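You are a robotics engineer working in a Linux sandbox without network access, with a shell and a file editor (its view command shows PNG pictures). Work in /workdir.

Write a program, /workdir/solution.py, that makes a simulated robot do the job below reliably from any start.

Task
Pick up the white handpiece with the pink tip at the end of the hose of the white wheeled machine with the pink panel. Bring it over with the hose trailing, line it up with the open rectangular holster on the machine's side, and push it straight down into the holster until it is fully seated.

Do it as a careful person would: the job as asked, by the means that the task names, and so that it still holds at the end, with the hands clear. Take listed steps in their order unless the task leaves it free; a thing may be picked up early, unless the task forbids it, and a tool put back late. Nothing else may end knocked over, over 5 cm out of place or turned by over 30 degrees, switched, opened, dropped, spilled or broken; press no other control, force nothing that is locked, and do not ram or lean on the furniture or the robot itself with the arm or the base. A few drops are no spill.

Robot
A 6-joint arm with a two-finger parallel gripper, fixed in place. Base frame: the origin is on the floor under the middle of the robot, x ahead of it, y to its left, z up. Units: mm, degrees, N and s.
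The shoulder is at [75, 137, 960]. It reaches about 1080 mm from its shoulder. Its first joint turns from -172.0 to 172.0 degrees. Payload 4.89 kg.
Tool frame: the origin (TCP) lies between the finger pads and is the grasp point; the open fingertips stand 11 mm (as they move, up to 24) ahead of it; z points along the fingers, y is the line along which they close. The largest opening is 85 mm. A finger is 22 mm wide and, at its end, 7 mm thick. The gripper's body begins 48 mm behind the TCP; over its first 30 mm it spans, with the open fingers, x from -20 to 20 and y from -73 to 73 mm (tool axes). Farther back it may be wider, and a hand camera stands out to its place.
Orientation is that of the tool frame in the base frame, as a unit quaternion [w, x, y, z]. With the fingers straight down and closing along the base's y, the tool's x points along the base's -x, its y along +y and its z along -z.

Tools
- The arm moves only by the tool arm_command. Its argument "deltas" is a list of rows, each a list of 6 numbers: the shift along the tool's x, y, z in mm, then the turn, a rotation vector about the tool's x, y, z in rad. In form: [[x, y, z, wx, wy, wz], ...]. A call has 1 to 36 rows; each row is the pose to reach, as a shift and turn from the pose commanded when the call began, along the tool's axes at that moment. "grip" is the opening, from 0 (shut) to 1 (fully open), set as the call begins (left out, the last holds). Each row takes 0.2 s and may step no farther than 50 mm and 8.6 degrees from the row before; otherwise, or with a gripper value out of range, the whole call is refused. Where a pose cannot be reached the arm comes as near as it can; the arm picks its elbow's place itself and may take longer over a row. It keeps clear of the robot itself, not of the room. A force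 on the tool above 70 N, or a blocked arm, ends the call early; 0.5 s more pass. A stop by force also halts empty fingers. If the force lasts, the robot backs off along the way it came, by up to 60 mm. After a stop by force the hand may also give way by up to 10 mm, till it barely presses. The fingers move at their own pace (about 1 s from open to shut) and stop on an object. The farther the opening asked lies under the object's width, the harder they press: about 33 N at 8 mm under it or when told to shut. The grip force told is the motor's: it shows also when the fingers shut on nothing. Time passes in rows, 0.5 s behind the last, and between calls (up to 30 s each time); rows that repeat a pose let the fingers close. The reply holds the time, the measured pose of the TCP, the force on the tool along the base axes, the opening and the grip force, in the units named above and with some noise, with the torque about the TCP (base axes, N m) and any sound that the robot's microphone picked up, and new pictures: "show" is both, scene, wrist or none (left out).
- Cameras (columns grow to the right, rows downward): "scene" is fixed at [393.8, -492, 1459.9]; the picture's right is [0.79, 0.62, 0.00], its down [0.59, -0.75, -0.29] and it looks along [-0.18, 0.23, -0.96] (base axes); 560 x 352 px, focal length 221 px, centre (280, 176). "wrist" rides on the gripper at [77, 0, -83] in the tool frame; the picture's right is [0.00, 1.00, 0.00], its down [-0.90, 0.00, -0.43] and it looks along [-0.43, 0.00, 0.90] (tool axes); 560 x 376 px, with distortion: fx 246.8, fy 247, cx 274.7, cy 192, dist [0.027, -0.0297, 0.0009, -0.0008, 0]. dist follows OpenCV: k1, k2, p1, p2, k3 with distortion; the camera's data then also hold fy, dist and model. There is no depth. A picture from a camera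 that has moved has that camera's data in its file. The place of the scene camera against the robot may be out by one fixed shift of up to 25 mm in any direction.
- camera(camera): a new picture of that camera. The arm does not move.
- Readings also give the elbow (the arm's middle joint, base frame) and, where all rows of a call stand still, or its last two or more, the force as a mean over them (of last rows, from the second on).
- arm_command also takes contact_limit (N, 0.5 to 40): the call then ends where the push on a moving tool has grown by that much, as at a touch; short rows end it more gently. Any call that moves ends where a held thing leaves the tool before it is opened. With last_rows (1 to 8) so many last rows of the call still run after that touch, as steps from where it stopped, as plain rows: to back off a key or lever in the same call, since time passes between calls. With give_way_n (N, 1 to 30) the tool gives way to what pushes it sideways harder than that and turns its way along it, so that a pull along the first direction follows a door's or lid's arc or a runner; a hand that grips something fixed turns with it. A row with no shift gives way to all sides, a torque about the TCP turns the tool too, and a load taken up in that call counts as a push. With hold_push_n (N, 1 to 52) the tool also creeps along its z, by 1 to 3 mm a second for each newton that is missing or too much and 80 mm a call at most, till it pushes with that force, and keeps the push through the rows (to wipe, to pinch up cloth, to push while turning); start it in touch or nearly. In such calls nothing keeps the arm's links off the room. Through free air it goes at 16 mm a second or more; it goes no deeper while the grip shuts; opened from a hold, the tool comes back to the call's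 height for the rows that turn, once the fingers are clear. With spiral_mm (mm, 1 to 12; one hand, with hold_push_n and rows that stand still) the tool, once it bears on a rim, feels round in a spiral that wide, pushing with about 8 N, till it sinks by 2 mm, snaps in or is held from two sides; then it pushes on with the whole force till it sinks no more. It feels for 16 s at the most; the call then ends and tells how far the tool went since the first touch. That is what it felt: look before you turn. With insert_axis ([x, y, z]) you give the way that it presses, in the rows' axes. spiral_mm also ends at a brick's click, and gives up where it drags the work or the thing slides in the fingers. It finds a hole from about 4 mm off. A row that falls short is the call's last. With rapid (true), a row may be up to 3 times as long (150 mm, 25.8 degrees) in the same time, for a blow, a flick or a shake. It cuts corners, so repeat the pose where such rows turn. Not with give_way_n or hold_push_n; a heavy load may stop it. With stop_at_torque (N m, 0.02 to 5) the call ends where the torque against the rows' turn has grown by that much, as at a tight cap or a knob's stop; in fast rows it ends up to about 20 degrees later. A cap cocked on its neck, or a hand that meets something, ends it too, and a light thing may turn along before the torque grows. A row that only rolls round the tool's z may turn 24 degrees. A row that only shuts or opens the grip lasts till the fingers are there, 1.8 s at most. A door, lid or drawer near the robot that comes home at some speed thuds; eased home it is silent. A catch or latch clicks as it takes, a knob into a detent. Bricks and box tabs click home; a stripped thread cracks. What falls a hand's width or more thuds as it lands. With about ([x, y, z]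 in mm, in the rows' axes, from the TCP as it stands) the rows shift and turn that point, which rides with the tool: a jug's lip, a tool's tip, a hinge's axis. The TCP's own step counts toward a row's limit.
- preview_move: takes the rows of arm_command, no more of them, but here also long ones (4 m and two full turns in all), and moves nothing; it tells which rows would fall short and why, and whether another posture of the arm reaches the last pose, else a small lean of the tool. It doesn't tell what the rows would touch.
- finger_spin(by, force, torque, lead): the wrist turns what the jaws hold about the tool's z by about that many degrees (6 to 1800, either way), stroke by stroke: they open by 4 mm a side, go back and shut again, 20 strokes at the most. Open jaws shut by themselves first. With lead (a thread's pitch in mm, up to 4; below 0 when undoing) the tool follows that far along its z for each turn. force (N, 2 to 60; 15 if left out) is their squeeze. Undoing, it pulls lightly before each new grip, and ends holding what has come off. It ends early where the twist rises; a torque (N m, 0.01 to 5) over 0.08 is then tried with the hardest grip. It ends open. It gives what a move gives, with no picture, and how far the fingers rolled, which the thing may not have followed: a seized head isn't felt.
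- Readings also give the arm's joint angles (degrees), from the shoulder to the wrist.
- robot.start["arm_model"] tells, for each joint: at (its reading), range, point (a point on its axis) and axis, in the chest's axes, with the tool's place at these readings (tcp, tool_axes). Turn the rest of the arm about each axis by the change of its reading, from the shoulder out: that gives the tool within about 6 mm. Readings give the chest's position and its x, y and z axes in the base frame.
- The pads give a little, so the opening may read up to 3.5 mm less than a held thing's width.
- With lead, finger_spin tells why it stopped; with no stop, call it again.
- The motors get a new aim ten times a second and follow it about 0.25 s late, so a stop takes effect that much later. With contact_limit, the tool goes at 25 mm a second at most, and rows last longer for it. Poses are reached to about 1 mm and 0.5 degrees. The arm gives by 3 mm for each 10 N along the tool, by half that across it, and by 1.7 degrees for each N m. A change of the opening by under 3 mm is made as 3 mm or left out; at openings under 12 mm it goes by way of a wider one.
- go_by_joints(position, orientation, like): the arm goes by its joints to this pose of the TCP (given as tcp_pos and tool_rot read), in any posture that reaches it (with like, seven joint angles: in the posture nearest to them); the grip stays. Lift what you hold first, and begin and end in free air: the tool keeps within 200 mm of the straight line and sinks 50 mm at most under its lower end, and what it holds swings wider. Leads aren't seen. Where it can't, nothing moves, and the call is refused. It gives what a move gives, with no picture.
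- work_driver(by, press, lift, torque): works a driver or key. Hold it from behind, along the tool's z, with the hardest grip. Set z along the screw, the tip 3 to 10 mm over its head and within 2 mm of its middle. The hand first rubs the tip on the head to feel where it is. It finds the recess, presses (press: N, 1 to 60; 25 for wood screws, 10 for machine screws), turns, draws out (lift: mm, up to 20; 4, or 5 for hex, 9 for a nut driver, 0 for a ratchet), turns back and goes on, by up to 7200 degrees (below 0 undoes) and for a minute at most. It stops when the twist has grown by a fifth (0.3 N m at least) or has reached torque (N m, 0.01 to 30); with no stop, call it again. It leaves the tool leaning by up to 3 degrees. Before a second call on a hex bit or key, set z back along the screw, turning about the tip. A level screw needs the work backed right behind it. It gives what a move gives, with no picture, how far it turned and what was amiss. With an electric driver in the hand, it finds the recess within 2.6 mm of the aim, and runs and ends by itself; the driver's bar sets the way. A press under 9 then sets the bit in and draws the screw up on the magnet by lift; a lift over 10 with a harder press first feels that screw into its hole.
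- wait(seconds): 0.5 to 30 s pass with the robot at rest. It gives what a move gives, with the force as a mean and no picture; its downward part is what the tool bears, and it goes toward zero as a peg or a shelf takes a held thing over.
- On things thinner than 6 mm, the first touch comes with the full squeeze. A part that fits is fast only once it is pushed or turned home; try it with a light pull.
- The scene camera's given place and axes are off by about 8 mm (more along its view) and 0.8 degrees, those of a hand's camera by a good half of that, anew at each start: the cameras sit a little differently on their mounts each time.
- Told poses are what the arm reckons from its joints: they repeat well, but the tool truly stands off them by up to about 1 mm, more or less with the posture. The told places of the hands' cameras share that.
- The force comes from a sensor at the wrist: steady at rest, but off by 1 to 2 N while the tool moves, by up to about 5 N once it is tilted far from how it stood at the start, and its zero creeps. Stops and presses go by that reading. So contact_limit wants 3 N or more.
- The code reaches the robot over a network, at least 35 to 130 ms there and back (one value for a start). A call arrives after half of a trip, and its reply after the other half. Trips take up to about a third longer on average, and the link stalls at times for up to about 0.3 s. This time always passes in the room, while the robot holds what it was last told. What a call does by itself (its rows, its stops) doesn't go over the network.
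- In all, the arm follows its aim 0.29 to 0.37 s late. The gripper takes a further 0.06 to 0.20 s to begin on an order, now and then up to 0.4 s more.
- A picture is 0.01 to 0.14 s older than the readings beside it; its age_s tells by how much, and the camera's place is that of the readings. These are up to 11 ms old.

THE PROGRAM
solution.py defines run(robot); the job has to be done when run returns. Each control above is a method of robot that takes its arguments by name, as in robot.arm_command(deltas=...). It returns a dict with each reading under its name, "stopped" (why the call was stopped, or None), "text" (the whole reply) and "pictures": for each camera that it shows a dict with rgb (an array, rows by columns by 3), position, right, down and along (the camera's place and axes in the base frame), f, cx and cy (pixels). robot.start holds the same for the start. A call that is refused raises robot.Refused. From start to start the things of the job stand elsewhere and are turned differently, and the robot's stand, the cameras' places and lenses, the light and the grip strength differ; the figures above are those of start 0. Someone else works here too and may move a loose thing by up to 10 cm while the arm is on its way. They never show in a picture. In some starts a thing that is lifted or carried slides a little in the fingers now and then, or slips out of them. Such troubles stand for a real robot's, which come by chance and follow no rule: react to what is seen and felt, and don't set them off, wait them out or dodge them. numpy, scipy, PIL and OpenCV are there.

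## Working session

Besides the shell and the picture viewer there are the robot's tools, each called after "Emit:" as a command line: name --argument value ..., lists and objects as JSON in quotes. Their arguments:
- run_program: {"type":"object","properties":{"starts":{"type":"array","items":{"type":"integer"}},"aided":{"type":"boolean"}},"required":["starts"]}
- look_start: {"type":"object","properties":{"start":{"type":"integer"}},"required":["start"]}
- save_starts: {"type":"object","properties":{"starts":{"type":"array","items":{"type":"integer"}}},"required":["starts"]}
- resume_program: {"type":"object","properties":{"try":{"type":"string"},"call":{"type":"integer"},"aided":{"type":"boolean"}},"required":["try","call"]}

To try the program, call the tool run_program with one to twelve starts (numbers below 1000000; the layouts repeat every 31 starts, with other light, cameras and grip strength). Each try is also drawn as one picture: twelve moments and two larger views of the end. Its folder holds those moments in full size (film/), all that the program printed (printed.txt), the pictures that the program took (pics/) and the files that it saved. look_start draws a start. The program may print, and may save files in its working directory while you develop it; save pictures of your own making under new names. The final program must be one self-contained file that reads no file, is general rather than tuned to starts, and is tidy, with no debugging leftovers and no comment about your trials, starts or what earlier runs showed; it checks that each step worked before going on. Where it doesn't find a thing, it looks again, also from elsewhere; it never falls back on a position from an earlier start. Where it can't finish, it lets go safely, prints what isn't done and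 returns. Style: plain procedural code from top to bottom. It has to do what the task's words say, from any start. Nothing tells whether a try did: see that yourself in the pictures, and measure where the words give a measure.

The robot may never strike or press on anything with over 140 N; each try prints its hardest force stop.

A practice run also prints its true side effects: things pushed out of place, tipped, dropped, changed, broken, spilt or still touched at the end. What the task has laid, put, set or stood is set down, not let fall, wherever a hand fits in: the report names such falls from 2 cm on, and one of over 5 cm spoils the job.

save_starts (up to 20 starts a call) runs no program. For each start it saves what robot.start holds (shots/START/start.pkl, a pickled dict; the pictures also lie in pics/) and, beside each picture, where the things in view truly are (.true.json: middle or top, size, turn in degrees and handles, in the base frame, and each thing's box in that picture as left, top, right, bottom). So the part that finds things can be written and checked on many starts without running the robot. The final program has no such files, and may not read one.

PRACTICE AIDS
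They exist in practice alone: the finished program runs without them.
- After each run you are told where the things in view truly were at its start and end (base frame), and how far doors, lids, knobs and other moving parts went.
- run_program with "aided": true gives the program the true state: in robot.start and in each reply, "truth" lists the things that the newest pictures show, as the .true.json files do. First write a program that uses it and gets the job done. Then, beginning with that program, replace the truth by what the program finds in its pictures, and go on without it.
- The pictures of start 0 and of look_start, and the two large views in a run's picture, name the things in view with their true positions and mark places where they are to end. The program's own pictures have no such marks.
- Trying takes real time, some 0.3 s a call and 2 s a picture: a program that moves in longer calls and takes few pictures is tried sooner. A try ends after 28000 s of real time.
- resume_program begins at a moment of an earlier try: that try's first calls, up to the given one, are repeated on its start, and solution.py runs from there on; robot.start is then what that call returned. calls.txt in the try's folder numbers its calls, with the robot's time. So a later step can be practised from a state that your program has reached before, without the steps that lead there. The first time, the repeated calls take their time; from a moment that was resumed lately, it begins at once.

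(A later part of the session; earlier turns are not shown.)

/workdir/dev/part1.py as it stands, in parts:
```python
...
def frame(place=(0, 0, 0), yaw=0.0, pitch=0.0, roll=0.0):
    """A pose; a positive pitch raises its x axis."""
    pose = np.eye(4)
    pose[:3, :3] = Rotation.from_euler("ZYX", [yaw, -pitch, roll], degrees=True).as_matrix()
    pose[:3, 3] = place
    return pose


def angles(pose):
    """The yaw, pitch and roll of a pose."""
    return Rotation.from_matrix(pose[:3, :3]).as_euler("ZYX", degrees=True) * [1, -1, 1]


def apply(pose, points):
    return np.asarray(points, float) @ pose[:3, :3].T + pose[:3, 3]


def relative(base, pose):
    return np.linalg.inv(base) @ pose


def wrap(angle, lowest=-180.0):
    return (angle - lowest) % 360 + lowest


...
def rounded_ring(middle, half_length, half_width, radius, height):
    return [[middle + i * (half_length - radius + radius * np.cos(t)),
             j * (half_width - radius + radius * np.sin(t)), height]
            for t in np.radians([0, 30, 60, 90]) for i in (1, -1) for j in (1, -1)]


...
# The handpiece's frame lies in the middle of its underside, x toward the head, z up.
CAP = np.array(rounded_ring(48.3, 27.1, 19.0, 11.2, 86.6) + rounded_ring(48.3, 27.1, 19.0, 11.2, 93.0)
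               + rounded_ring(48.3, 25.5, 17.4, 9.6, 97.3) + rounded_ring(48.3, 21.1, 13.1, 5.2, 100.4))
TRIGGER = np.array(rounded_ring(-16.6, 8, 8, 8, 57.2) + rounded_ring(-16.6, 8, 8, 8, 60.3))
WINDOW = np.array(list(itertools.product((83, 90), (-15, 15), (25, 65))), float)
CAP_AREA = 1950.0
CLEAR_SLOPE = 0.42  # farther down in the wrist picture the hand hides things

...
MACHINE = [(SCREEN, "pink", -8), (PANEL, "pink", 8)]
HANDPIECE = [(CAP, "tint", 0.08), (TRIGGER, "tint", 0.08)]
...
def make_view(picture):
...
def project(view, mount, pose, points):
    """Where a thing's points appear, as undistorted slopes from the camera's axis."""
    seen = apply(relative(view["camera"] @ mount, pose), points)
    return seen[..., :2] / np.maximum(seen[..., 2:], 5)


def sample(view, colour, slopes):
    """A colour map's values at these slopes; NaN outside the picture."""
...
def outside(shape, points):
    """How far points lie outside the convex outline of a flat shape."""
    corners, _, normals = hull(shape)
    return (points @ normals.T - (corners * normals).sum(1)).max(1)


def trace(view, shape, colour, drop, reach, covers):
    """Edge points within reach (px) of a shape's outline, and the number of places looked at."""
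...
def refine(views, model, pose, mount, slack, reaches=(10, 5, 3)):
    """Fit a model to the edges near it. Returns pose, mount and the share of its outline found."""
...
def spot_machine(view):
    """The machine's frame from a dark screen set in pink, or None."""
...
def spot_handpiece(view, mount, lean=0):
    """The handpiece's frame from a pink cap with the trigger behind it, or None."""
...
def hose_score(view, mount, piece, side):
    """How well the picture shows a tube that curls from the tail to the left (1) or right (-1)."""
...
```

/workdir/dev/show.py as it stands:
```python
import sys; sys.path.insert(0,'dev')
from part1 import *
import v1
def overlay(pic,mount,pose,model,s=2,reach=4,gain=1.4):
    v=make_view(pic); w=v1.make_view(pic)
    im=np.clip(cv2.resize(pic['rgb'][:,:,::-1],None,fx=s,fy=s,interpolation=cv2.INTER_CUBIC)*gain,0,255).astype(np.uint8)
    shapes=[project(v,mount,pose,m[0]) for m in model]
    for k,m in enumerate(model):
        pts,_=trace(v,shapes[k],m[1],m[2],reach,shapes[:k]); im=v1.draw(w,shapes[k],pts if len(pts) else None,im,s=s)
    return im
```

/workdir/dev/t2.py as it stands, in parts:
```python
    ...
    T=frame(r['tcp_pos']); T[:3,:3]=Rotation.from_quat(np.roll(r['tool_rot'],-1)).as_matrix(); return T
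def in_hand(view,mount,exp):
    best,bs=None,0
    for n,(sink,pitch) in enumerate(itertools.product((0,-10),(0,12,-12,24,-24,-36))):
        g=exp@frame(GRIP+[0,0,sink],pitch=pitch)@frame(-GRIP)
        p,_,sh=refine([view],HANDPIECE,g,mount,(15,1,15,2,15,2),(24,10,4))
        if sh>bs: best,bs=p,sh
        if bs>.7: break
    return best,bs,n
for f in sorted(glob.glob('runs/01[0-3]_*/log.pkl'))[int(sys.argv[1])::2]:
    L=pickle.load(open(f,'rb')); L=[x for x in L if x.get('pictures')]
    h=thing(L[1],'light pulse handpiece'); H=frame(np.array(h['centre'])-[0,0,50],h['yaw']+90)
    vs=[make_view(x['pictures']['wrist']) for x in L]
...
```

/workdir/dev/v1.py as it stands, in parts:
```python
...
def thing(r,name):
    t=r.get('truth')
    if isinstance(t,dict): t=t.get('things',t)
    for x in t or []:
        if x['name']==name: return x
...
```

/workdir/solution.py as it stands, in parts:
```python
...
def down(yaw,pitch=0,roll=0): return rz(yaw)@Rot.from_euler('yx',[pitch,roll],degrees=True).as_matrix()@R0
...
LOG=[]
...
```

View /workdir/dev/a.png

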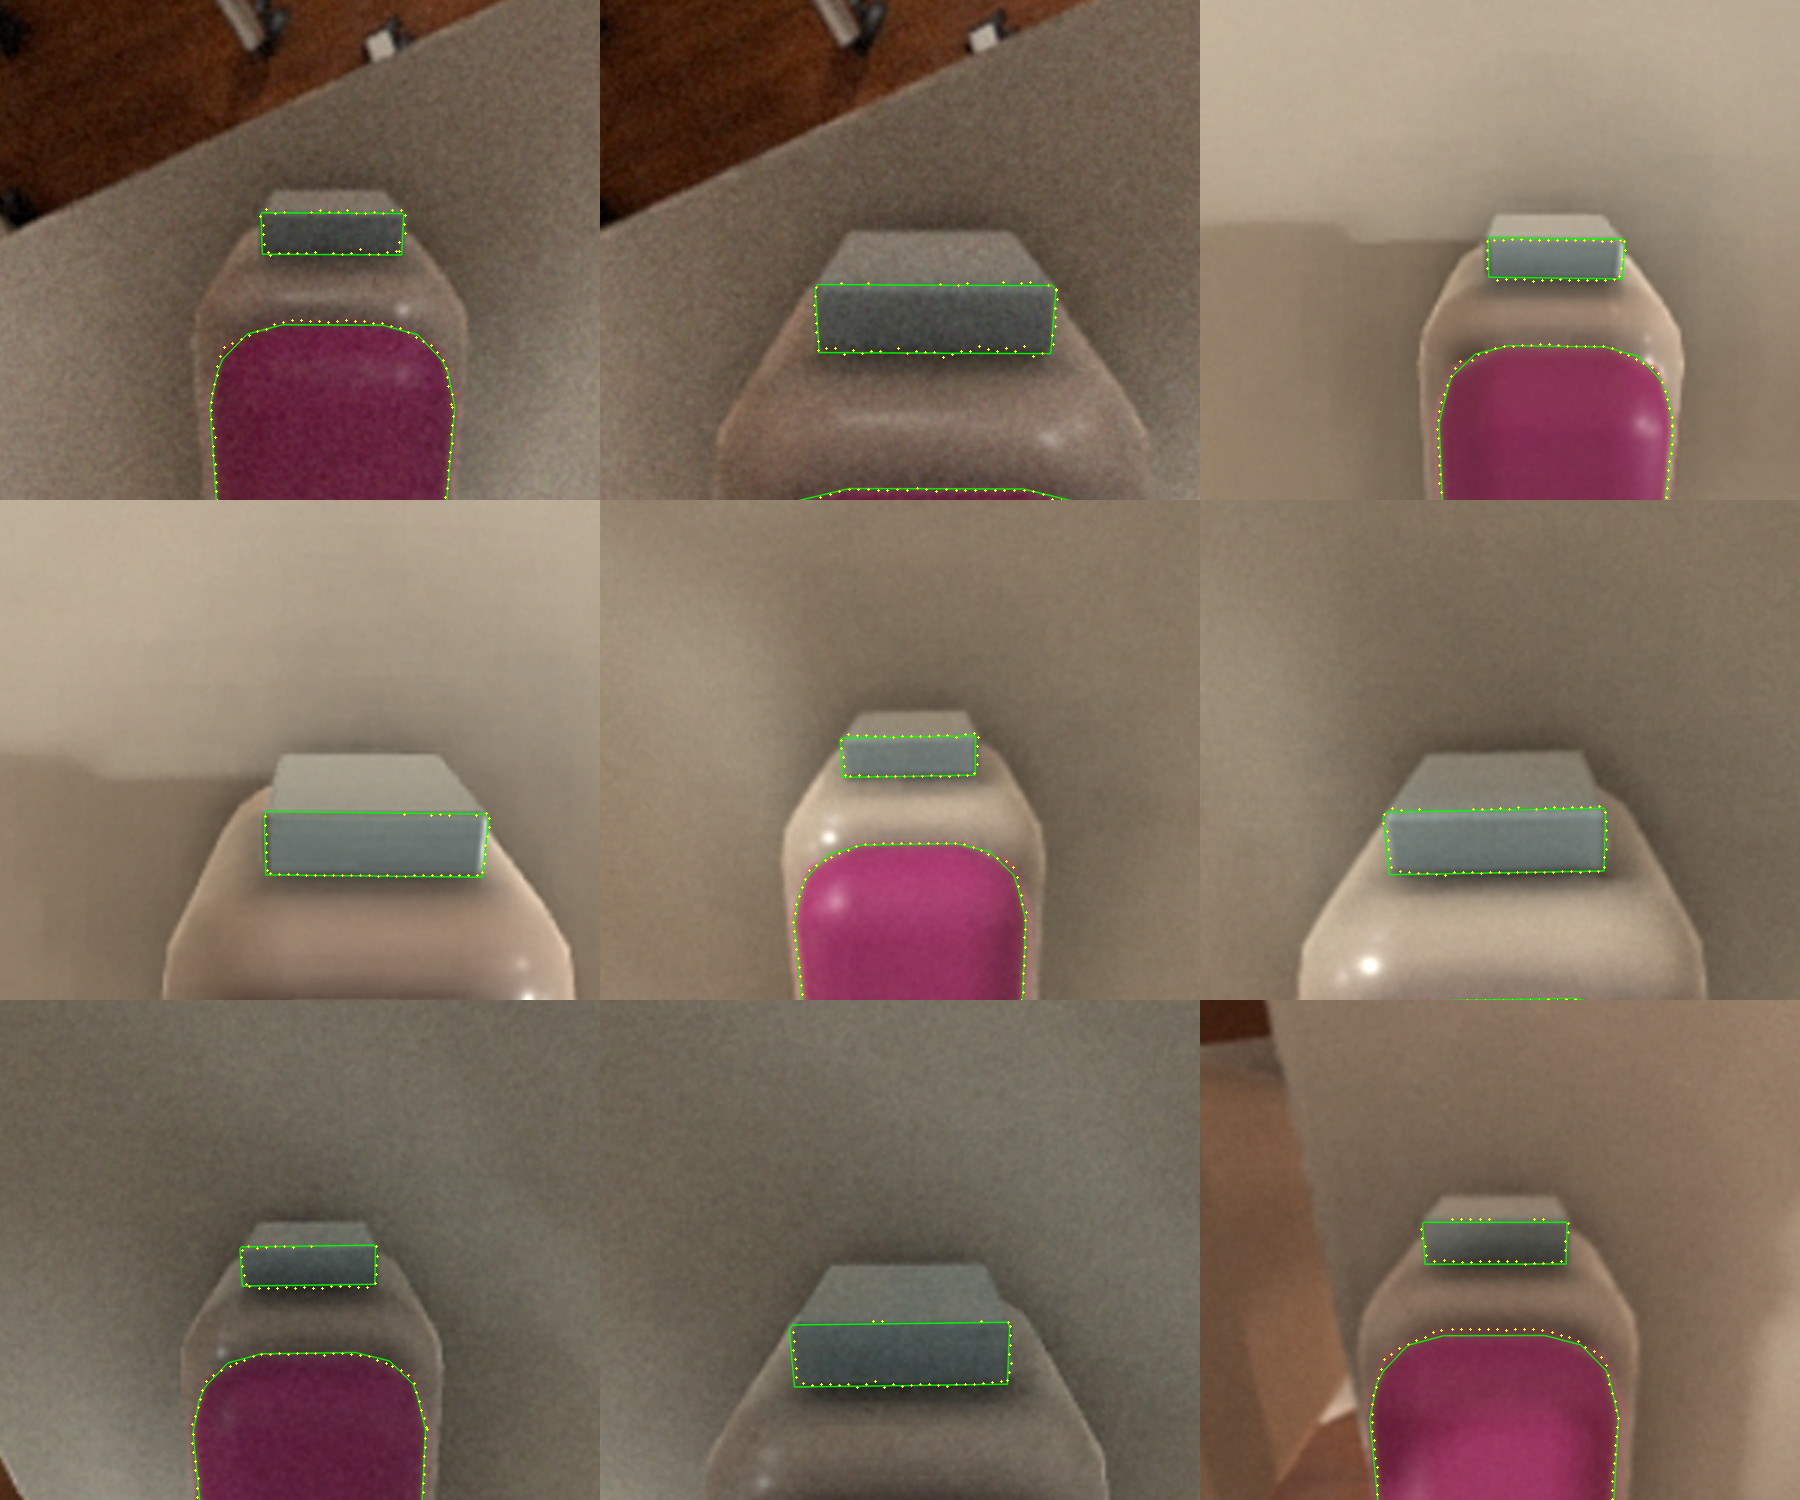

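```bash
cd /workdir; cat >> dev/ba4.py <<'EOF'
for wb in (26,28,30,32,34,36,38):
    sc=[]
    for p,v,m,H in D:
        if p['position'][2]>830: continue
        e=np.array([[90.1,y,wb] for y in np.linspace(-8,8,20)]); s=project(v,m,H,e)
        sc.append(abs(np.mean(sample(v,'grey',s[None]+[0,.8/247])-sample(v,'grey',s[None]-[0,.8/247]))))
    print(wb,np.array(sc))
EOF
python3 dev/ba4.py | tail -7
```

```text
26 [4.46 0.6  0.01 0.7  9.43 1.93 0.27 2.65 1.84]
28 [ 8.98  3.94  3.73  4.35 13.37  5.88  3.03  1.19  0.43]
30 [14.55  9.88 10.14 10.23 17.   12.71  9.04  3.44  5.98]
32 [18.32 18.27 15.68 14.94 16.63 17.09 13.3  11.59 13.34]
34 [18.41 20.43 17.93 14.8  14.3  15.23 15.91 17.97 17.19]
36 [14.76 14.1  14.73  9.91  9.2  10.19 12.89 17.22 13.79]
38 [8.48 6.05 8.41 3.53 5.24 4.45 8.29 9.3  6.1 ]
```

```bash
cd /workdir; python3 - <<'EOF'
s=open('dev/part1.py').read()
s=s.replace("(83, 90), (-15, 15), (25, 65)","(83.8, 90.1), (-11.7, 11.7), (33.5, 72.8)")
open('dev/part1.py','w').write(s)
s=open('dev/t2.py').read()
old=s[s.index('def in_hand'):s.index('for f in sorted')]
new='''def in_hand(view,mount,exp):
    front=relative(exp,view['camera'])[0,3]>GRIP[0]
    model=[(CAP-GRIP,'tint',.08),(WINDOW-GRIP,'blue',.04) if front else (TRIGGER-GRIP,'tint',.08)]
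    best,bs=None,0; out=[]
    for n,(sink,pitch) in enumerate(itertools.product((0,-8),(0,10,-10,20,-20,30,-32,-44))):
        g=exp@frame(GRIP+[0,0,sink],pitch=pitch)
        p,_,sh=refine([view],model,g,mount,(4,1,4,1,15,1),(20,8,4))
        if sh>bs: best,bs=p@frame(-GRIP),sh
        if bs>.8: break
    return best,bs,n
'''
open('dev/t2.py','w').write(s.replace(old,new))
EOF
(python3 dev/t2.py 0 > /tmp/a) & time python3 dev/t2.py 1 > /tmp/b; wait; sort /tmp/a /tmp/b
```

```text
010_start0/ 0 [ 0 -1 -5]  -8/ 0 0.95 n0 | [ 2  1 -2]  12/ 8 0.98 n0 | [1 0 0] -39/50 0.88 n7 | none
010_start11 0 [1 0 0]   4/ 0 0.94 n0 | [-1  1  3]  17/15 0.89 n0 | [0 0 1]   6/ 0 0.96 n0 | [0 1 1]   4/ 0 0.94 n0
010_start13 0 [ 1  0 -1]   5/ 0 0.91 n0 | [1 0 0]   7/ 2 0.96 n0 | [0 0 0]   6/ 0 0.95 n0 | [ 0  0 -1]  -4/ 0 0.91 n0
010_start15 0 [ 0  2 -1]  -6/ 0 0.96 n0 | [-1  0  2]  14/ 9 0.95 n0 | [-2  0 -2]  -6/ 0 0.96 n0 | [-3  0 -1]  -7/ 0 0.96 n0
010_start16 0 [-1  1  1]   3/ 0 0.98 n0 | [0 0 2]  16/16 0.94 n0 | [1 0 1]   5/ 0 0.95 n0 | [-1 -1  0]  -4/ 0 0.95 n0
010_start17 0 [ 0  0 -1]   2/ 1 0.97 n0 | [-3  0 -4] -41/41 0.76 n15 | [ 1  0 -1]   5/ 0 0.98 n0 | [1 0 0]   4/ 1 0.96 n0
010_start18 0 [ 1  2 -1]  -5/ 1 0.94 n0 | [-2  0  1]   9/ 4 0.96 n0 | [-3  0 -1]  -3/ 0 0.94 n0 | [-5  0  0]  -7/ 0 0.99 n0
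010_start5/ 0 [ 0 -1  1]   8/ 5 0.95 n0 | [ 1 -1  4]  18/14 0.94 n0 | [ 0 -1 -1]  -4/ 0 0.93 n0 | [-1  0 -1]  -5/ 1 0.99 n0
010_start8/ 0 [-1  0 -2]  -6/ 0 0.96 n0 | [1 0 2]  11/ 7 0.97 n0 | [-2  0 -2]  -7/ 0 0.98 n0 | [-2  0 -2]  -8/ 0 0.99 n0
010_start9/ 0 
011_start0/ 180 [2 2 0]   0/ 1 0.85 n0 | [-1  0  1]   8/ 9 0.77 n15 | [-1 -1 -1]   0/ 0 0.87 n0 | [-1 -1 -1]   1/ 0 0.89 n0
011_start1/ 180 [0 0 2]  -1/ 0 0.76 n15 | [0 1 2]   8/ 9 0.74 n15 | [ 1  0 -2]   1/ 0 0.87 n0 | [ 0  1 -1]  -0/ 1 0.89 n0
011_start17 180 [0 0 0]   0/ 1 0.74 n15 | [0 0 1]   2/ 3 0.79 n15 | [ 0 -1 -1]   0/ 0 0.79 n15 | [ 1 -1 -1]  -1/ 1 0.81 n0
012_start10 0 [0 0 0]   5/ 1 0.93 n0 | [1 0 3]  14/10 0.95 n0 | [1 0 0]   4/ 0 0.94 n0 | [-1  0 -1]  -7/ 0 0.97 n0
012_start12 0 [ 0 -1 -1]  -2/ 0 0.95 n0 | [-1 -1  1] -40/47 0.88 n7 | [0 0 3] -20/30 1.00 n6 | [-1 -1  3] -19/29 1.00 n6
012_start14 0 [ 0  1 -1]   4/ 1 0.90 n0 | [0 0 0]   5/ 1 0.94 n0 | [-2  0 -1]  -6/ 2 0.93 n0 | [-2  0 -1]  -8/ 2 0.97 n0
012_start18 180 [1 0 0]   0/ 0 0.79 n15 | [-2  0  1]  10/11 0.88 n0 | [-2  1  1]   0/ 0 0.79 n15 | [-2 -1  0]  -1/ 1 0.82 n0
012_start19 0 [ 0  1 -1]   6/ 1 0.89 n0 | [-1  1  1]   8/ 3 0.96 n0 | [ 0  0 -1]   3/ 0 0.97 n0 | [-2  0 -2]  -6/ 1 0.95 n0
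012_start2/ 0 [ 1 -1 -3]  -4/ 0 0.90 n0 | [-2 -2 -2]  -9/ 3 0.98 n0 | [-2 -2 -2]  -9/ 3 0.92 n0
012_start3/ 0 [ 0 -1 -3]  -5/ 0 0.92 n0 | [-2  0 -1] -17/11 0.93 n0 | [-2  0 -1] -10/ 3 0.96 n0 | [-2 -1 -2]  -9/ 1 0.96 n0
012_start4/ 0 [0 1 0]   5/ 0 0.94 n0 | [1 0 0]   4/ 1 0.97 n0 | [ 1 -1 -1]   5/ 0 0.95 n0 | [ 1 -1 -1]   3/ 1 0.95 n0
012_start6/ 180 [1 0 1]   1/ 1 0.81 n2 | [-1  1  0] -15/14 0.79 n15 | [-1 -1  1]  -3/ 2 0.87 n0
013_start12 180 
013_start13 180 [ 1 -1  2]  -0/ 0 0.73 n15 | [-1  0  0]  11/12 0.77 n15 | [-1 -1  2]  -0/ 0 0.81 n0 | [-1 -2  3]   0/ 0 0.82 n2
013_start14 180 [0 0 1]   0/ 0 0.80 n15 | [0 1 2]  13/15 0.69 n15 | [-2 -1  1]   0/ 0 0.80 n9 | [-1  1  2]  -0/ 1 0.82 n2
013_start19 180 [ 0 -1  4]   0/ 2 0.74 n15 | [3 2 5]  18/23 0.71 n15 | [5 0 7]  -5/ 0 0.64 n15 | [1 1 2]   1/ 0 0.71 n15
013_start3/ 180 [ 0 -1  1]   0/ 0 0.86 n0 | [ 0  0 -1]  11/11 0.80 n11 | [ 0 -1  0]   0/ 0 0.82 n0 | [ 0 -1 -1]   1/ 1 0.81 n0
013_start4/ 180 [0 0 2]  -0/ 0 0.88 n0 | [0 2 4]  10/13 0.83 n3 | [-1  0  1]  -0/ 0 0.89 n0 | [-1 -1  1]   0/ 0 0.82 n0
013_start7/ 180 [-1  0  2]   0/ 1 0.78 n15 | [0 0 1]  11/12 0.83 n1 | [ 0 -1  1]   0/ 0 0.82 n0 | [ 0 -1  2]   0/ 0 0.78 n15
013_start9/ 180 [0 1 0]  -1/ 0 0.69 n15 | [ 1  1 -1]  14/15 0.79 n15 | [-2  1  2]  -3/ 0 0.68 n15 | [ 1  1 -2]  -1/ 1 0.83 n8
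real	0m23.580s
user	0m42.624s
sys	0m0.260s
```

```bash
cd /workdir; sed -i 's/CLEAR_SLOPE = 0.42/CLEAR_SLOPE = 0.52/' dev/part1.py; cat > dev/ba5.py <<'EOF'
import sys,pickle,glob; sys.path.insert(0,'dev')
from part1 import *
from v1 import thing
from show import overlay
np.set_printoptions(precision=2,suppress=True,linewidth=200)
I=np.eye(4); M=pickle.load(open('dev/mounts.pkl','rb'))
def cap(g):
    return np.concatenate([rounded_ring(*r) for r in g[:20].reshape(4,5)]), np.array(rounded_ring(g[20],g[21],g[21],g[21],g[22])+rounded_ring(g[20],g[21],g[21],g[21],g[23])),np.array(list(itertools.product(g[24:26],(-g[26],g[26]),g[27:29])),float)
g=np.array([48.3, 27.1, 19.0, 11.2, 86.6,48.3, 27.1, 19.0, 11.2, 93.0,48.3, 25.5, 17.4, 9.6, 97.3,48.3, 21.1, 13.1, 5.2, 100.4,-16.6,8,57.2,60.3,83.8,90.1,11.7,33.5,72.8]); g0=g.copy()
S=[]
for f in sorted(glob.glob('runs/014_*/log.pkl')):
    L=pickle.load(open(f,'rb')); h=thing(L[2],'light pulse handpiece'); H=frame(np.array(h['centre'])-[0,0,50],h['yaw']+90)
    m=frame(M[f][:3]); m[:3,:3]=Rotation.from_rotvec(np.radians(M[f][3:6])).as_matrix()
    ps=[r['pictures']['wrist'] for i,r in enumerate(L) if i>7 and r.get('pictures')]; vs=[make_view(p) for p in ps]
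    S.append([ps,vs,H,m,H.copy(),m.copy()])
for it in range(5):
    c,t,w=cap(g); model=[(c,'tint',.08),(t,'tint',.08)]; marks=[]
    for s in S:
        s[2],s[3],sh=refine(s[1],model,s[4],s[5],(.5,.5,.05,.5,0,0,.3,.3,.3,.05,.05,.05),(5,3))
        for v in s[1]:
            sh=[project(v,s[3],s[2],x) for x in (c,t,w)]; wt=2 if v['camera'][2,3]<830 else 1
            marks.append((v,s,0,trace(v,sh[0],'tint',.08,5,[])[0],wt)); marks.append((v,s,1,trace(v,sh[1],'tint',.08,3,sh[:1])[0],wt))
            if relative(s[2],v['camera'])[0,3]>90: marks.append((v,s,2,trace(v,sh[2],'blue',.04,3,sh[:1])[0],wt))
    marks=[k for k in marks if len(k[3])]
    def res(g):
        P=cap(g); o=[]
        for v,s,k,pts,wt in marks:
            e=outside(project(v,s[3],s[2],P[k]),pts)*v['f']; o.append(wt*np.sign(e)*np.sqrt(np.log1p(e*e)))
        return np.concatenate(o+[(g-g0)*1.5])
    r=least_squares(res,g,max_nfev=8); g=r.x; print(np.sqrt(np.mean(r.fun**2)))
print(g[:20].reshape(4,5),g[20:])
ims=[overlay(p,s[3],s[2],[(x,*y) for x,y in zip(cap(g),(('tint',.08),('tint',.08),('blue',.04)))],s=2)[130:,350:750] for s in S for p in s[0] if p['position'][2]<830]
cv2.imwrite('dev/a.png',np.vstack([np.hstack(ims[i:i+5]) for i in (0,5)]))
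EOF
time python3 dev/ba5.py
```

```text
0.7818701927837827
0.7392833449813606
0.7057368750575944
0.699725381033934
0.7028997048433803
[[ 48.14  26.03  18.55  11.5   84.61]
 [ 48.72  27.67  19.51  12.16  89.15]
 [ 48.57  26.28  17.93  10.13  96.2 ]
 [ 48.3   21.1   13.1    5.2  100.4 ]] [-16.57   8.07  56.43  60.11  83.83  90.43  11.66  33.92  73.06]
real	0m36.575s
user	0m39.197s
sys	0m0.636s
```

View /workdir/dev/a.png

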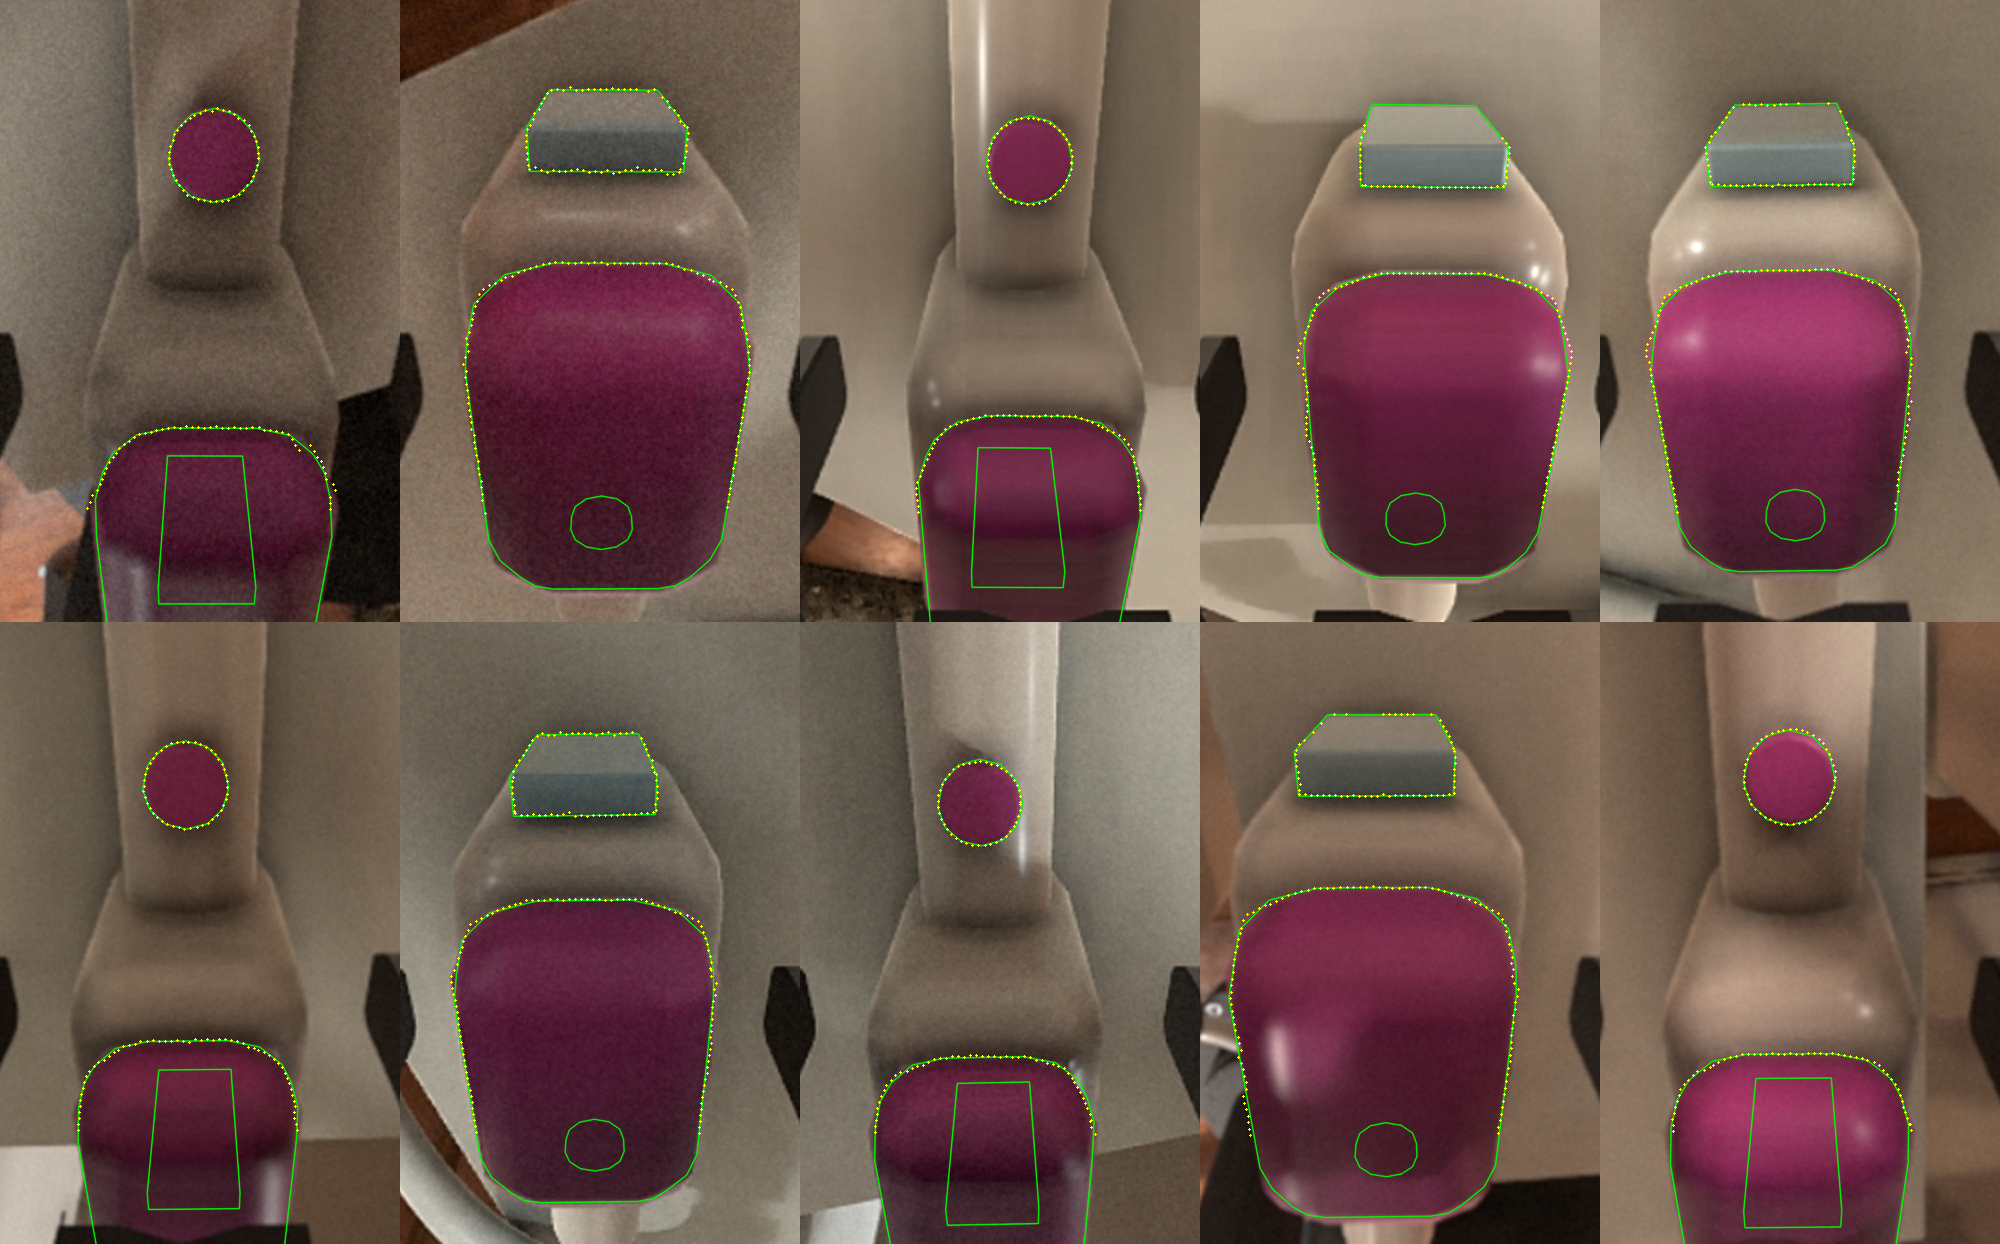

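```bash
cd /workdir; python3 - <<'EOF'
s=open('dev/part1.py').read()
old=s[s.index('CAP = np.array'):s.index('CAP_AREA')]
new='''CAP = np.array(rounded_ring(48.1, 26.0, 18.6, 11.5, 84.6) + rounded_ring(48.7, 27.7, 19.5, 12.2, 89.2)
               + rounded_ring(48.6, 26.3, 17.9, 10.1, 96.2) + rounded_ring(48.4, 21.1, 13.1, 5.2, 100.4))
TRIGGER = np.array(rounded_ring(-16.6, 8, 8, 8, 56.4) + rounded_ring(-16.6, 8, 8, 8, 60.1))
WINDOW = np.array(list(itertools.product((83.8, 90.4), (-11.7, 11.7), (33.9, 73.0))))
'''
open('dev/part1.py','w').write(s.replace(old,new))
EOF
(python3 dev/t2.py 0 > /tmp/a) & time python3 dev/t2.py 1 > /tmp/b; wait; sort /tmp/a /tmp/b
```

```text
010_start0/ 0 [-2  0 -3]   1/ 0 0.91 n0 | [ 1  1 -1]  10/ 8 0.88 n0 | [-6  1  0] -42/50 0.33 n15 | none
010_start11 0 [0 0 2]   1/ 0 0.97 n0 | [-1  0  3]  16/15 0.82 n0 | [-1  0  2]  -0/ 0 0.88 n0 | [-1  1  2]  -0/ 0 0.92 n0
010_start13 0 [1 0 0]   2/ 0 0.90 n0 | [0 0 1]   2/ 2 0.86 n0 | [0 0 0]   1/ 0 0.86 n0 | [ 1 -1  1]   0/ 0 0.90 n0
010_start15 0 [0 0 1]   0/ 0 0.99 n0 | [-1  0  3]  13/ 9 0.87 n0 | [-1  0  0]  -0/ 0 0.94 n0 | [-1  0  0]  -1/ 0 1.00 n0
010_start16 0 [-1  1  2]  -0/ 0 0.94 n0 | [1 0 3]  17/16 0.90 n0 | [0 0 2]  -1/ 0 0.91 n0 | [ 0 -1  2]   1/ 0 0.98 n0
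010_start17 0 [0 0 0]   2/ 1 0.97 n0 | [-1  1 -3] -39/41 0.68 n15 | [0 0 0]   1/ 0 0.88 n0 | [1 0 1]   1/ 1 0.86 n0
010_start18 0 [0 0 1]   2/ 1 0.95 n0 | [-2  0  2]   6/ 4 0.91 n0 | [-3  0  1]   0/ 0 0.95 n0 | [-3  0  2]  -2/ 0 1.00 n0
010_start5/ 0 [ 0 -1  2]   8/ 5 0.94 n0 | [ 1 -1  4]  16/14 0.85 n0 | [ 1 -1  1]   3/ 0 0.95 n0 | [1 0 1]   2/ 1 0.99 n0
010_start8/ 0 [0 0 0]   1/ 0 0.93 n0 | [1 0 2]   9/ 7 0.82 n0 | [0 0 0]  -0/ 0 0.92 n0 | [ 0 -1  0]  -1/ 0 0.97 n0
010_start9/ 0 
011_start0/ 180 [1 1 1]  -0/ 1 0.85 n0 | [-1  0  3]   8/ 9 0.82 n0 | [0 0 1]  -0/ 0 0.87 n0 | [-1  0  1]  -0/ 0 0.88 n0
011_start1/ 180 [ 0 -1  4]  -1/ 0 0.75 n15 | [0 0 4]   7/ 9 0.82 n0 | [1 0 0]   1/ 0 0.83 n0 | [0 1 0]  -0/ 1 0.86 n0
011_start17 180 [0 0 0]   0/ 1 0.76 n15 | [ 1 -1  2]   2/ 3 0.76 n15 | [0 0 0]  -0/ 0 0.86 n0 | [1 0 0]  -1/ 1 0.85 n0
012_start10 0 [0 0 1]   2/ 1 0.86 n0 | [ 1 -1  3]  12/10 0.81 n11 | [0 0 1]   2/ 0 0.90 n0 | [2 0 1]   3/ 0 0.99 n0
012_start12 0 [0 0 1]   1/ 0 0.96 n0 | [-1 -1  1] -43/47 0.87 n7 | [0 0 3] -22/30 1.00 n6 | [-1 -1  3] -22/29 1.00 n6
012_start14 0 [0 1 1]   2/ 1 0.89 n0 | [0 0 0]   2/ 1 0.89 n0 | [-1 -1  0]  -2/ 2 0.93 n0 | [0 0 1]  -1/ 2 0.98 n0
012_start18 180 [1 0 2]  -0/ 0 0.81 n0 | [-2  0  2]  10/11 0.90 n0 | [-2  1  2]  -0/ 0 0.81 n0 | [-2 -1  1]  -1/ 1 0.84 n0
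012_start19 0 [0 0 0]   2/ 1 0.88 n0 | [-1  0  1]   3/ 3 0.83 n0 | [-1  0  0]  -0/ 0 0.90 n0 | [-1  0  0]  -0/ 1 0.93 n0
012_start2/ 0 [ 1  0 -1]   1/ 0 0.90 n0 | [-1 -2  0]  -4/ 3 0.95 n0 | [-1 -2  0]  -4/ 3 0.96 n0
012_start3/ 0 [0 1 0]   2/ 0 0.92 n0 | [-1  0  1] -14/11 1.00 n0 | [0 0 0]  -1/ 3 0.95 n0 | [0 0 0]   0/ 1 0.92 n0
012_start4/ 0 [0 1 1]   3/ 0 0.87 n0 | [0 0 1]  -3/ 1 0.88 n0 | [ 0 -1  0]  -2/ 0 0.87 n0 | [ 0 -1  1]  -3/ 1 0.89 n0
012_start6/ 180 [0 0 2]   0/ 1 0.86 n0 | [0 0 0] -12/14 0.77 n15 | [ 0 -1  2]  -3/ 2 0.87 n0
013_start12 180 
013_start13 180 [1 0 3]  -0/ 0 0.73 n15 | [-1  0  2]  11/12 0.83 n1 | [-1 -1  3]  -0/ 0 0.79 n15 | [-1  0  3]   0/ 0 0.80 n2
013_start14 180 [0 1 2]  -0/ 0 0.82 n0 | [-1  0  4]  13/15 0.79 n15 | [-2 -1  1]   0/ 0 0.80 n10 | [-2  0  3]  -0/ 1 0.77 n15
013_start19 180 [0 0 4]   0/ 2 0.67 n15 | [2 2 3]  21/23 0.80 n9 | [4 0 8]  -5/ 0 0.61 n15 | [1 1 3]   1/ 0 0.69 n15
013_start3/ 180 [0 0 2]   0/ 0 0.90 n0 | [0 0 1]  11/11 0.81 n0 | [0 0 1]  -0/ 0 0.84 n0 | [ 0 -1  1]  -0/ 1 0.77 n15
013_start4/ 180 [-2  0  2]  -1/ 0 0.86 n0 | [0 1 5]  10/13 0.83 n1 | [-1 -1  1]  -0/ 0 0.85 n0 | [-1 -2  1]  -0/ 0 0.83 n0
013_start7/ 180 [-1  0  3]   0/ 1 0.71 n15 | [0 0 2]  11/12 0.81 n1 | [ 0 -1  3]  -0/ 0 0.78 n15 | [ 0 -1  3]   0/ 0 0.79 n15
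013_start9/ 180 [1 0 2]  -2/ 0 0.72 n15 | [1 1 2]  14/15 0.85 n4 | [1 0 1]  -0/ 0 0.77 n15 | [2 1 0]  -1/ 1 0.87 n8
real	0m17.289s
user	0m31.161s
sys	0m0.229s
```

```bash
cd /workdir; cat > dev/part2.py <<'EOF'


# ---------------------------------------------------------------- the arm

GRIP = np.array([33.0, 0, 63])  # where the fingers take the head, in the handpiece's frame
TAIL, NOSE = -85.0, 78.0        # the ends of the handpiece's underside
TRAVEL_HEIGHT = 1050.0          # clear of the machine and its hose mast
STILL = [0.0] * 6


def tool_pose(job):
    pose = frame(job.now["tcp_pos"])
    pose[:3, :3] = Rotation.from_quat(np.roll(job.now["tool_rot"], -1)).as_matrix()
    return pose


def hand_place(job):
    return np.array(job.now["tcp_pos"], float)


def hand_yaw(job):
    """The hand's heading, which points away from its camera, with whole turns of the wrist."""
    joints = job.now["joint angles"]
    return wrap(angles(tool_pose(job))[0] - 180, joints[0] - joints[-1] - 180)


def command(job, rows, **options):
    """Run rows; tells whether they ran to their end."""
    job.now = job.robot.arm_command(deltas=rows, **options)
    return not job.now["stopped"]


def move(job, place, yaw=None, step=40, turn=8, rest=2, **options):
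    """Go straight to a place, fingers down; tells whether the hand got there."""
    yaw = hand_yaw(job) if yaw is None else yaw
    for _ in range(12):
        start, start_yaw = tool_pose(job), hand_yaw(job)
        shift = place - start[:3, 3]
        count = int(np.ceil(max(np.linalg.norm(shift) / step, abs(yaw - start_yaw) / turn, 1)))
        rows = []
        for share in np.arange(1, min(count, 20) + 1) / count:
            goal = relative(start, frame(start[:3, 3] + share * shift, start_yaw + share * (yaw - start_yaw) + 180, 0, 180))
            rows.append([*goal[:3, 3].tolist(), *Rotation.from_matrix(goal[:3, :3]).as_rotvec().tolist()])
        if not command(job, rows + rows[-1:] * rest * (count <= 20), **options):
            return False
        if count <= 20:
            break
    return np.linalg.norm(place - hand_place(job)) < 10 and abs(yaw - hand_yaw(job)) < 5


def rise(job, height, **options):
    return move(job, hand_place(job) + [0, 0, height], **options)


def travel(job, place, yaw):
    """Go to a place with an empty hand: up, across and down."""
    if np.linalg.norm((place - hand_place(job))[:2]) > 130 or abs(yaw - hand_yaw(job)) > 30:
        if hand_place(job)[2] < TRAVEL_HEIGHT - 60:
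            rise(job, TRAVEL_HEIGHT - hand_place(job)[2], rest=0)
        if place[2] < TRAVEL_HEIGHT - 60 and not move(job, np.r_[place[:2], TRAVEL_HEIGHT - 50], yaw, rest=0):
            return False
    return move(job, place, yaw)


def set_opening(job, width):
    command(job, [STILL] * 5, grip=width / 85)


def look(job):
    return make_view(job.robot.camera(camera="wrist")["pictures"]["wrist"])


def look_from(job, place, yaw):
    """A picture from a place and heading in the machine's frame."""
    travel(job, apply(job.machine, place), angles(job.machine)[0] + yaw)
    return look(job)


# ---------------------------------------------------------------- finding things

def measure_machine(job, guess):
    """Seeing the panel from three sides tells its place apart from the camera's mounting error."""
    job.machine = guess
    views = [look_from(job, place, yaw) for place, yaw in
             (((0, 170, 280), 0), ((20, 260, 260), -85), ((30, 170, 240), -165))]
    slack = (8, 8, 0, 2, 0, 0, 2.5, 2.5, 2.5, 0.3, 0.3, 0.3)
    job.machine, mount, share = refine(views, MACHINE, guess, np.eye(4), slack, (12, 6, 3, 3))
    if share > 0.5:
        job.mount = mount
    return share > 0.5


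def find_machine(job):
    guess = spot_machine(make_view(job.robot.start["pictures"]["wrist"]))
    if guess is not None and measure_machine(job, guess):
        return True
    for x, y in itertools.product((620, 450, 720), (-50, -300, 200, -550, 450)):
        travel(job, np.array([x, y, TRAVEL_HEIGHT]), 0)
        guess = spot_machine(look(job))
        if guess is not None and measure_machine(job, guess):
            return True
    return False


def follow_machine(job, view):
    """The machine is on wheels, so its place is taken anew from what shows of the panel."""
    pose, _, share = refine([view], MACHINE, job.machine, job.mount, (6, 6, 0, 0.7, 0, 0), (16, 6, 3))
    if share > 0.4:
        job.machine = pose


def find_handpiece(job):
    """The handpiece's pose and the picture it was found in, looking from several sides."""
    for x, y, yaw in ((0, -220, 0), (80, -220, -165), (60, -130, -90), (-120, -150, 0), (60, -400, 0), (40, 0, 0)):
        view = look_from(job, (x, y, 250), yaw)
        piece = spot_handpiece(view, job.mount)
        if piece is not None:
            return piece, view
    return None, None


def find_in_hand(job, view):
    """The pose of the held handpiece, which may have pivoted or slid between the pads, or None."""
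    model = [(CAP - GRIP, "tint", 0.08),
             (WINDOW - GRIP, "blue", 0.04) if job.flip else (TRIGGER - GRIP, "tint", 0.08)]
    as_taken = tool_pose(job) @ frame(yaw=180 + job.flip, roll=180)
    best, best_share = None, 0.5
    for (x, z), pitch in itertools.product(((0, 0), (0, -9), (8, 0), (-8, 0)), (0, 10, -10, 20, -20, 30, -32, -44)):
        guess = as_taken @ frame((x, 0, z), pitch=pitch)
        pose, _, share = refine([view], model, guess, job.mount, (4, 1, 4, 1, 15, 1), (20, 8, 4))
        if share > best_share:
            best, best_share = pose @ frame(-GRIP), share
        if best_share > 0.8:
            break
    return best


def end_heights(job, piece):
    """How far the tail and the nose stand over the holster's floor."""
    return apply(relative(job.machine, piece), [[TAIL, 0, 0], [NOSE, 0, 0]])[:, 2]


def in_holster(job, piece):
    x, y, _ = relative(job.machine, piece)[:3, 3]
    return abs(x) < 25 and abs(y) < 12 and abs(end_heights(job, piece).min()) < 14


# ---------------------------------------------------------------- the steps

def plan_turn(job, piece, view):
    """Choose the way round that leaves the springy hose trailing clear of the machine's side.

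    The holster takes the handpiece either way round. Sets job.flip (180 where the camera has to
    be on the head's side for the wrist's range) and the hand's heading over the holster, and
    returns its heading for the grasp.
    """
    heading = wrap(angles(relative(job.machine, piece))[0], -115)
    job.flip, job.end_yaw = (0 if heading < 35 else 180), 0
    if heading > 205 or (heading > 115 and hose_score(view, job.mount, piece, -1) > hose_score(view, job.mount, piece, 1)):
        job.end_yaw = -180
    return angles(job.machine)[0] + heading - job.flip


def holding(job):
    return 46 < job.now["gripper_width"] < 55


def grasp(job, piece, yaw):
    """Come down on the head, following it if it has been moved, and shut the fingers on it."""
    height = 130
    for _ in range(8):
        if not travel(job, apply(piece, GRIP) + [0, 0, height], yaw):
            return False
        view = look(job)
        seen, _, share = refine([view], HANDPIECE, piece, job.mount, (8, 8, 8, 4, 0, 0))
        if share < 0.6:
            seen = spot_handpiece(view, job.mount)
        if seen is None and height == 130:
            return False
        if seen is None:
            height = 130
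            continue
        turned = wrap(angles(seen)[0] - yaw - job.flip)
        moved = np.linalg.norm(apply(seen, GRIP) - apply(piece, GRIP))
        if abs(turned) > 25:
            return False
        piece, yaw = seen, yaw + turned
        if height == 60 and moved < 5:
            break
        height = 60 if moved < 25 else 130
    else:
        return False
    if move(job, apply(piece, GRIP), yaw, step=10, rest=1, contact_limit=8):
        command(job, [STILL] * 7, grip=0)
        job.route = [(hand_place(job), yaw)]
        return holding(job)
    return False


def carry_to(job, place, yaw, **options):
    """One leg with the handpiece in hand, noted so that it can be gone back along."""
    arrived = move(job, place, yaw, turn=5, **options)
    job.route.append((hand_place(job), hand_yaw(job)))
    return arrived and holding(job)


def carry(job):
    """Turn the handpiece low over its table, then raise it and bring it over the holster."""
    start, start_yaw = job.route[0]
    end_yaw = angles(job.machine)[0] + job.end_yaw

    def to_grip(yaw):
        return apply(frame(yaw=yaw + job.flip), [GRIP[0], 0, 0])

    lifted = start + [0, 0, 45]
    if not carry_to(job, lifted, start_yaw, step=12):
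        return False
    middle = lifted - to_grip(start_yaw)
    beside = np.r_[apply(job.machine, (10, -270, 0))[:2], lifted[2]]
    legs = int(np.ceil(abs(end_yaw - start_yaw) / 45 + 1e-6))
    for share in np.arange(1, legs + 1) / legs:
        yaw = start_yaw + share * (end_yaw - start_yaw)
        if not carry_to(job, middle + min(1, 2 * share) * (beside - middle) + to_grip(yaw), yaw, step=15):
            return False
    return all(carry_to(job, apply(job.machine, (x, y, GRIP[2] + 95)) + to_grip(end_yaw), end_yaw, step=20)
               for x, y in ((10, -270), (5, -135), (0, 0)))


def insert(job):
    """Line up and lower it. If it hangs askew, its low end goes in first and the floor levels it."""
    def over_floor(height, pitch):
        end = np.array([TAIL if pitch > 0 else NOSE, 0, 0])
        seat = job.machine @ frame(yaw=job.end_yaw + job.flip)
        return apply(seat @ frame(end + [0, 0, height], pitch=pitch), grip - end)

    for _ in range(6):
        view = look(job)
        follow_machine(job, view)
        piece = find_in_hand(job, view)
        if piece is None or not holding(job):
            return False
        pitch, grip = angles(piece)[1], relative(piece, tool_pose(job))[:3, 3] * [1, 0, 1]
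        yaw = angles(job.machine)[0] + job.end_yaw
        lined_up = np.linalg.norm(over_floor(40, pitch) - hand_place(job)) < 6
        if not move(job, over_floor(40, pitch), yaw, step=10):
            return False
        if not lined_up:
            continue
        move(job, over_floor(0, pitch), yaw, step=4, rest=0, contact_limit=15)
        if hand_place(job)[2] < over_floor(15, pitch)[2]:
            if abs(pitch) > 3:
                move(job, over_floor(0, pitch / 2), yaw, step=4, rest=0, contact_limit=25)
            move(job, over_floor(-4, 0), yaw, step=4, rest=0, contact_limit=25)
            piece = find_in_hand(job, look(job))
            if piece is not None and in_holster(job, piece):
                return True
        move(job, over_floor(55, pitch), yaw, step=10)
    return False


def push_home(job):
    """Push straight down till the full force has come, then ease off."""
    for _ in range(3):
        command(job, [STILL] * 16, hold_push_n=50)
        pushed = job.now["wrist_force"][2] > 44
        if pushed:
            break
    command(job, [STILL] * 10, hold_push_n=4)
    return pushed


def release(job):
    """Let go without spreading the fingers against the machine's side, and lift the hand clear."""
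    set_opening(job, 55)
    set_opening(job, 62)
    rise(job, 12, step=3, rest=0)
    set_opening(job, 72)
    rise(job, 130, step=10)
    set_opening(job, 85)


def put_back(job):
    """Go back the way it came, which unwinds the hose, and set down whatever is still held."""
    if job.route and job.now["gripper_width"] > 25:
        for place, yaw in job.route[:0:-1]:
            move(job, place, yaw, step=20, turn=5, rest=0)
        move(job, job.route[0][0], job.route[0][1], step=8, rest=0, contact_limit=10)
    job.route = []
    release(job)


def look_in_holster(job):
    """The pose of the handpiece near the holster from two places, or None."""
    yaw = job.end_yaw
    ahead = 1 if yaw == 0 else -1
    views = [look_from(job, (ahead * x, 0, 205), yaw) for x in (-10, 80)]
    follow_machine(job, views[0])
    for view in views:
        piece = spot_handpiece(view, job.mount, lean=10)
        if piece is not None:
            return refine(views, HANDPIECE, piece, job.mount, (5, 5, 5, 5, 8, 8), (8, 4, 3))[0]
    return None


def do_job(job):
    """Returns what is left undone, or None."""
    if not find_machine(job):
        return "the machine was not found"
    problem = None
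    for _ in range(6):
        piece, view = find_handpiece(job)
        if piece is None:
            return "the handpiece was not found"
        if not (grasp(job, piece, plan_turn(job, piece, view)) and carry(job) and insert(job)):
            problem = "the handpiece could not be brought into the holster"
            put_back(job)
            continue
        pushed = push_home(job)
        job.route = []
        release(job)
        piece = look_in_holster(job)
        if piece is not None and in_holster(job, piece):
            return None if pushed and end_heights(job, piece).mean() < 6 else "the handpiece is not fully seated"
        problem = "the handpiece did not stay in the holster"
    return problem


def run(robot):
    job = SimpleNamespace(robot=robot, now=robot.start, mount=np.eye(4), machine=None, route=[], flip=0, end_yaw=0)
    try:
        problem = do_job(job)
    except robot.Refused as refusal:
        problem = f"a move was refused: {refusal}"
        put_back(job)
    print(f"Not done: {problem}." if problem else "The handpiece is seated in its holster.")
EOF
cat > dev/tail.py <<'EOF'


import pickle,time
OUT=[];LOG=[];DEPTH=[0]
np.set_printoptions(precision=1,suppress=True,linewidth=200)
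def _thing(r,name):
    t=r.get('truth')
    if isinstance(t,dict): t=t.get('things',t)
    for x in t or []:
        if x['name']==name: return x
def _fmt(v,job):
    if isinstance(v,np.ndarray) and v.shape==(4,4):
        p=relative(job.machine,v); return 'pose%s%s'%(apply(p,[0,0,50]),angles(p))
    if isinstance(v,tuple): return ' '.join(_fmt(x,job) for x in v)
    if isinstance(v,dict): return ''
    return str(v)
def _wrap(name):
    f=globals()[name]
    def g(job,*a,**k):
        OUT.append('  '*DEPTH[0]+'> '+name); n=len(OUT); DEPTH[0]+=1
        try: v=f(job,*a,**k)
        finally: DEPTH[0]-=1
        if len(OUT)==n: OUT.pop()
        x=''
        if 'machine' in name and job.machine is not None: x='M%s %.1f mount%s%s'%(job.machine[:2,3],angles(job.machine)[0],job.mount[:3,3],angles(job.mount))
        if name=='plan_turn': x='flip %d end %d'%(job.flip,job.end_yaw)
        OUT.append('  '*DEPTH[0]+'< %s %s %s'%(name,_fmt(v,job),x)); return v
    globals()[name]=g
for _n in 'measure_machine follow_machine find_handpiece find_in_hand plan_turn grasp carry insert push_home release put_back look_in_holster press_down stand_up'.split():
    if _n in globals(): _wrap(_n)
_command=command
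def command(job,rows,**k):
    ok=_command(job,rows,**k); r=job.now; LOG.append(r)
    p=hand_place(job); m=frame(yaw=-hand_yaw(job)-job.flip)
    if job.machine is not None: p=apply(np.linalg.inv(job.machine),p)
    OUT.append('  '*DEPTH[0]+'#%d t%.0f %s y%.0f F%s T%s w%.1f %s %s'%(len(LOG),r['clock'],p,hand_yaw(job),apply(m,r.get('mean force',r['wrist_force'])),np.round(apply(m,r['wrist_torque'])*100).astype(int),r['gripper_width'],(r['stopped'] or '')[:70],r.get('heard','') or ''))
    return ok
def look(job):
    r=job.robot.camera(camera='wrist'); LOG.append(r)
    h=_thing(r,'light pulse handpiece'); o=_thing(r,'handpiece holster'); k=_thing(r,'handpiece trigger button'); s=''
    if job.machine is not None:
        inv=np.linalg.inv(job.machine)
        if h: s+=' hp%s yaw %.0f tilt %d'%(apply(inv,h['centre']),wrap(h['yaw']+90-angles(job.machine)[0]),h['tilt'])
        if k: s+=' up%s'%(np.round(-inv[:3,:3]@k['axis']*57.3).astype(int)[:2])
        if o: s+=' holster%s'%apply(inv,o['top'])[:2]
    OUT.append('  '*DEPTH[0]+'#%d look'%len(LOG)+s)
    return make_view(r['pictures']['wrist'])
_run=run
def run(robot):
    try: _run(robot)
    finally:
        pickle.dump(LOG,open('log.pkl','wb')); open('out.txt','w').write('\n'.join(OUT)+'\n')
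EOF
cat dev/part1.py dev/part2.py dev/tail.py > solution.py; python3 -c "import solution"
```

```text
(no output)
```

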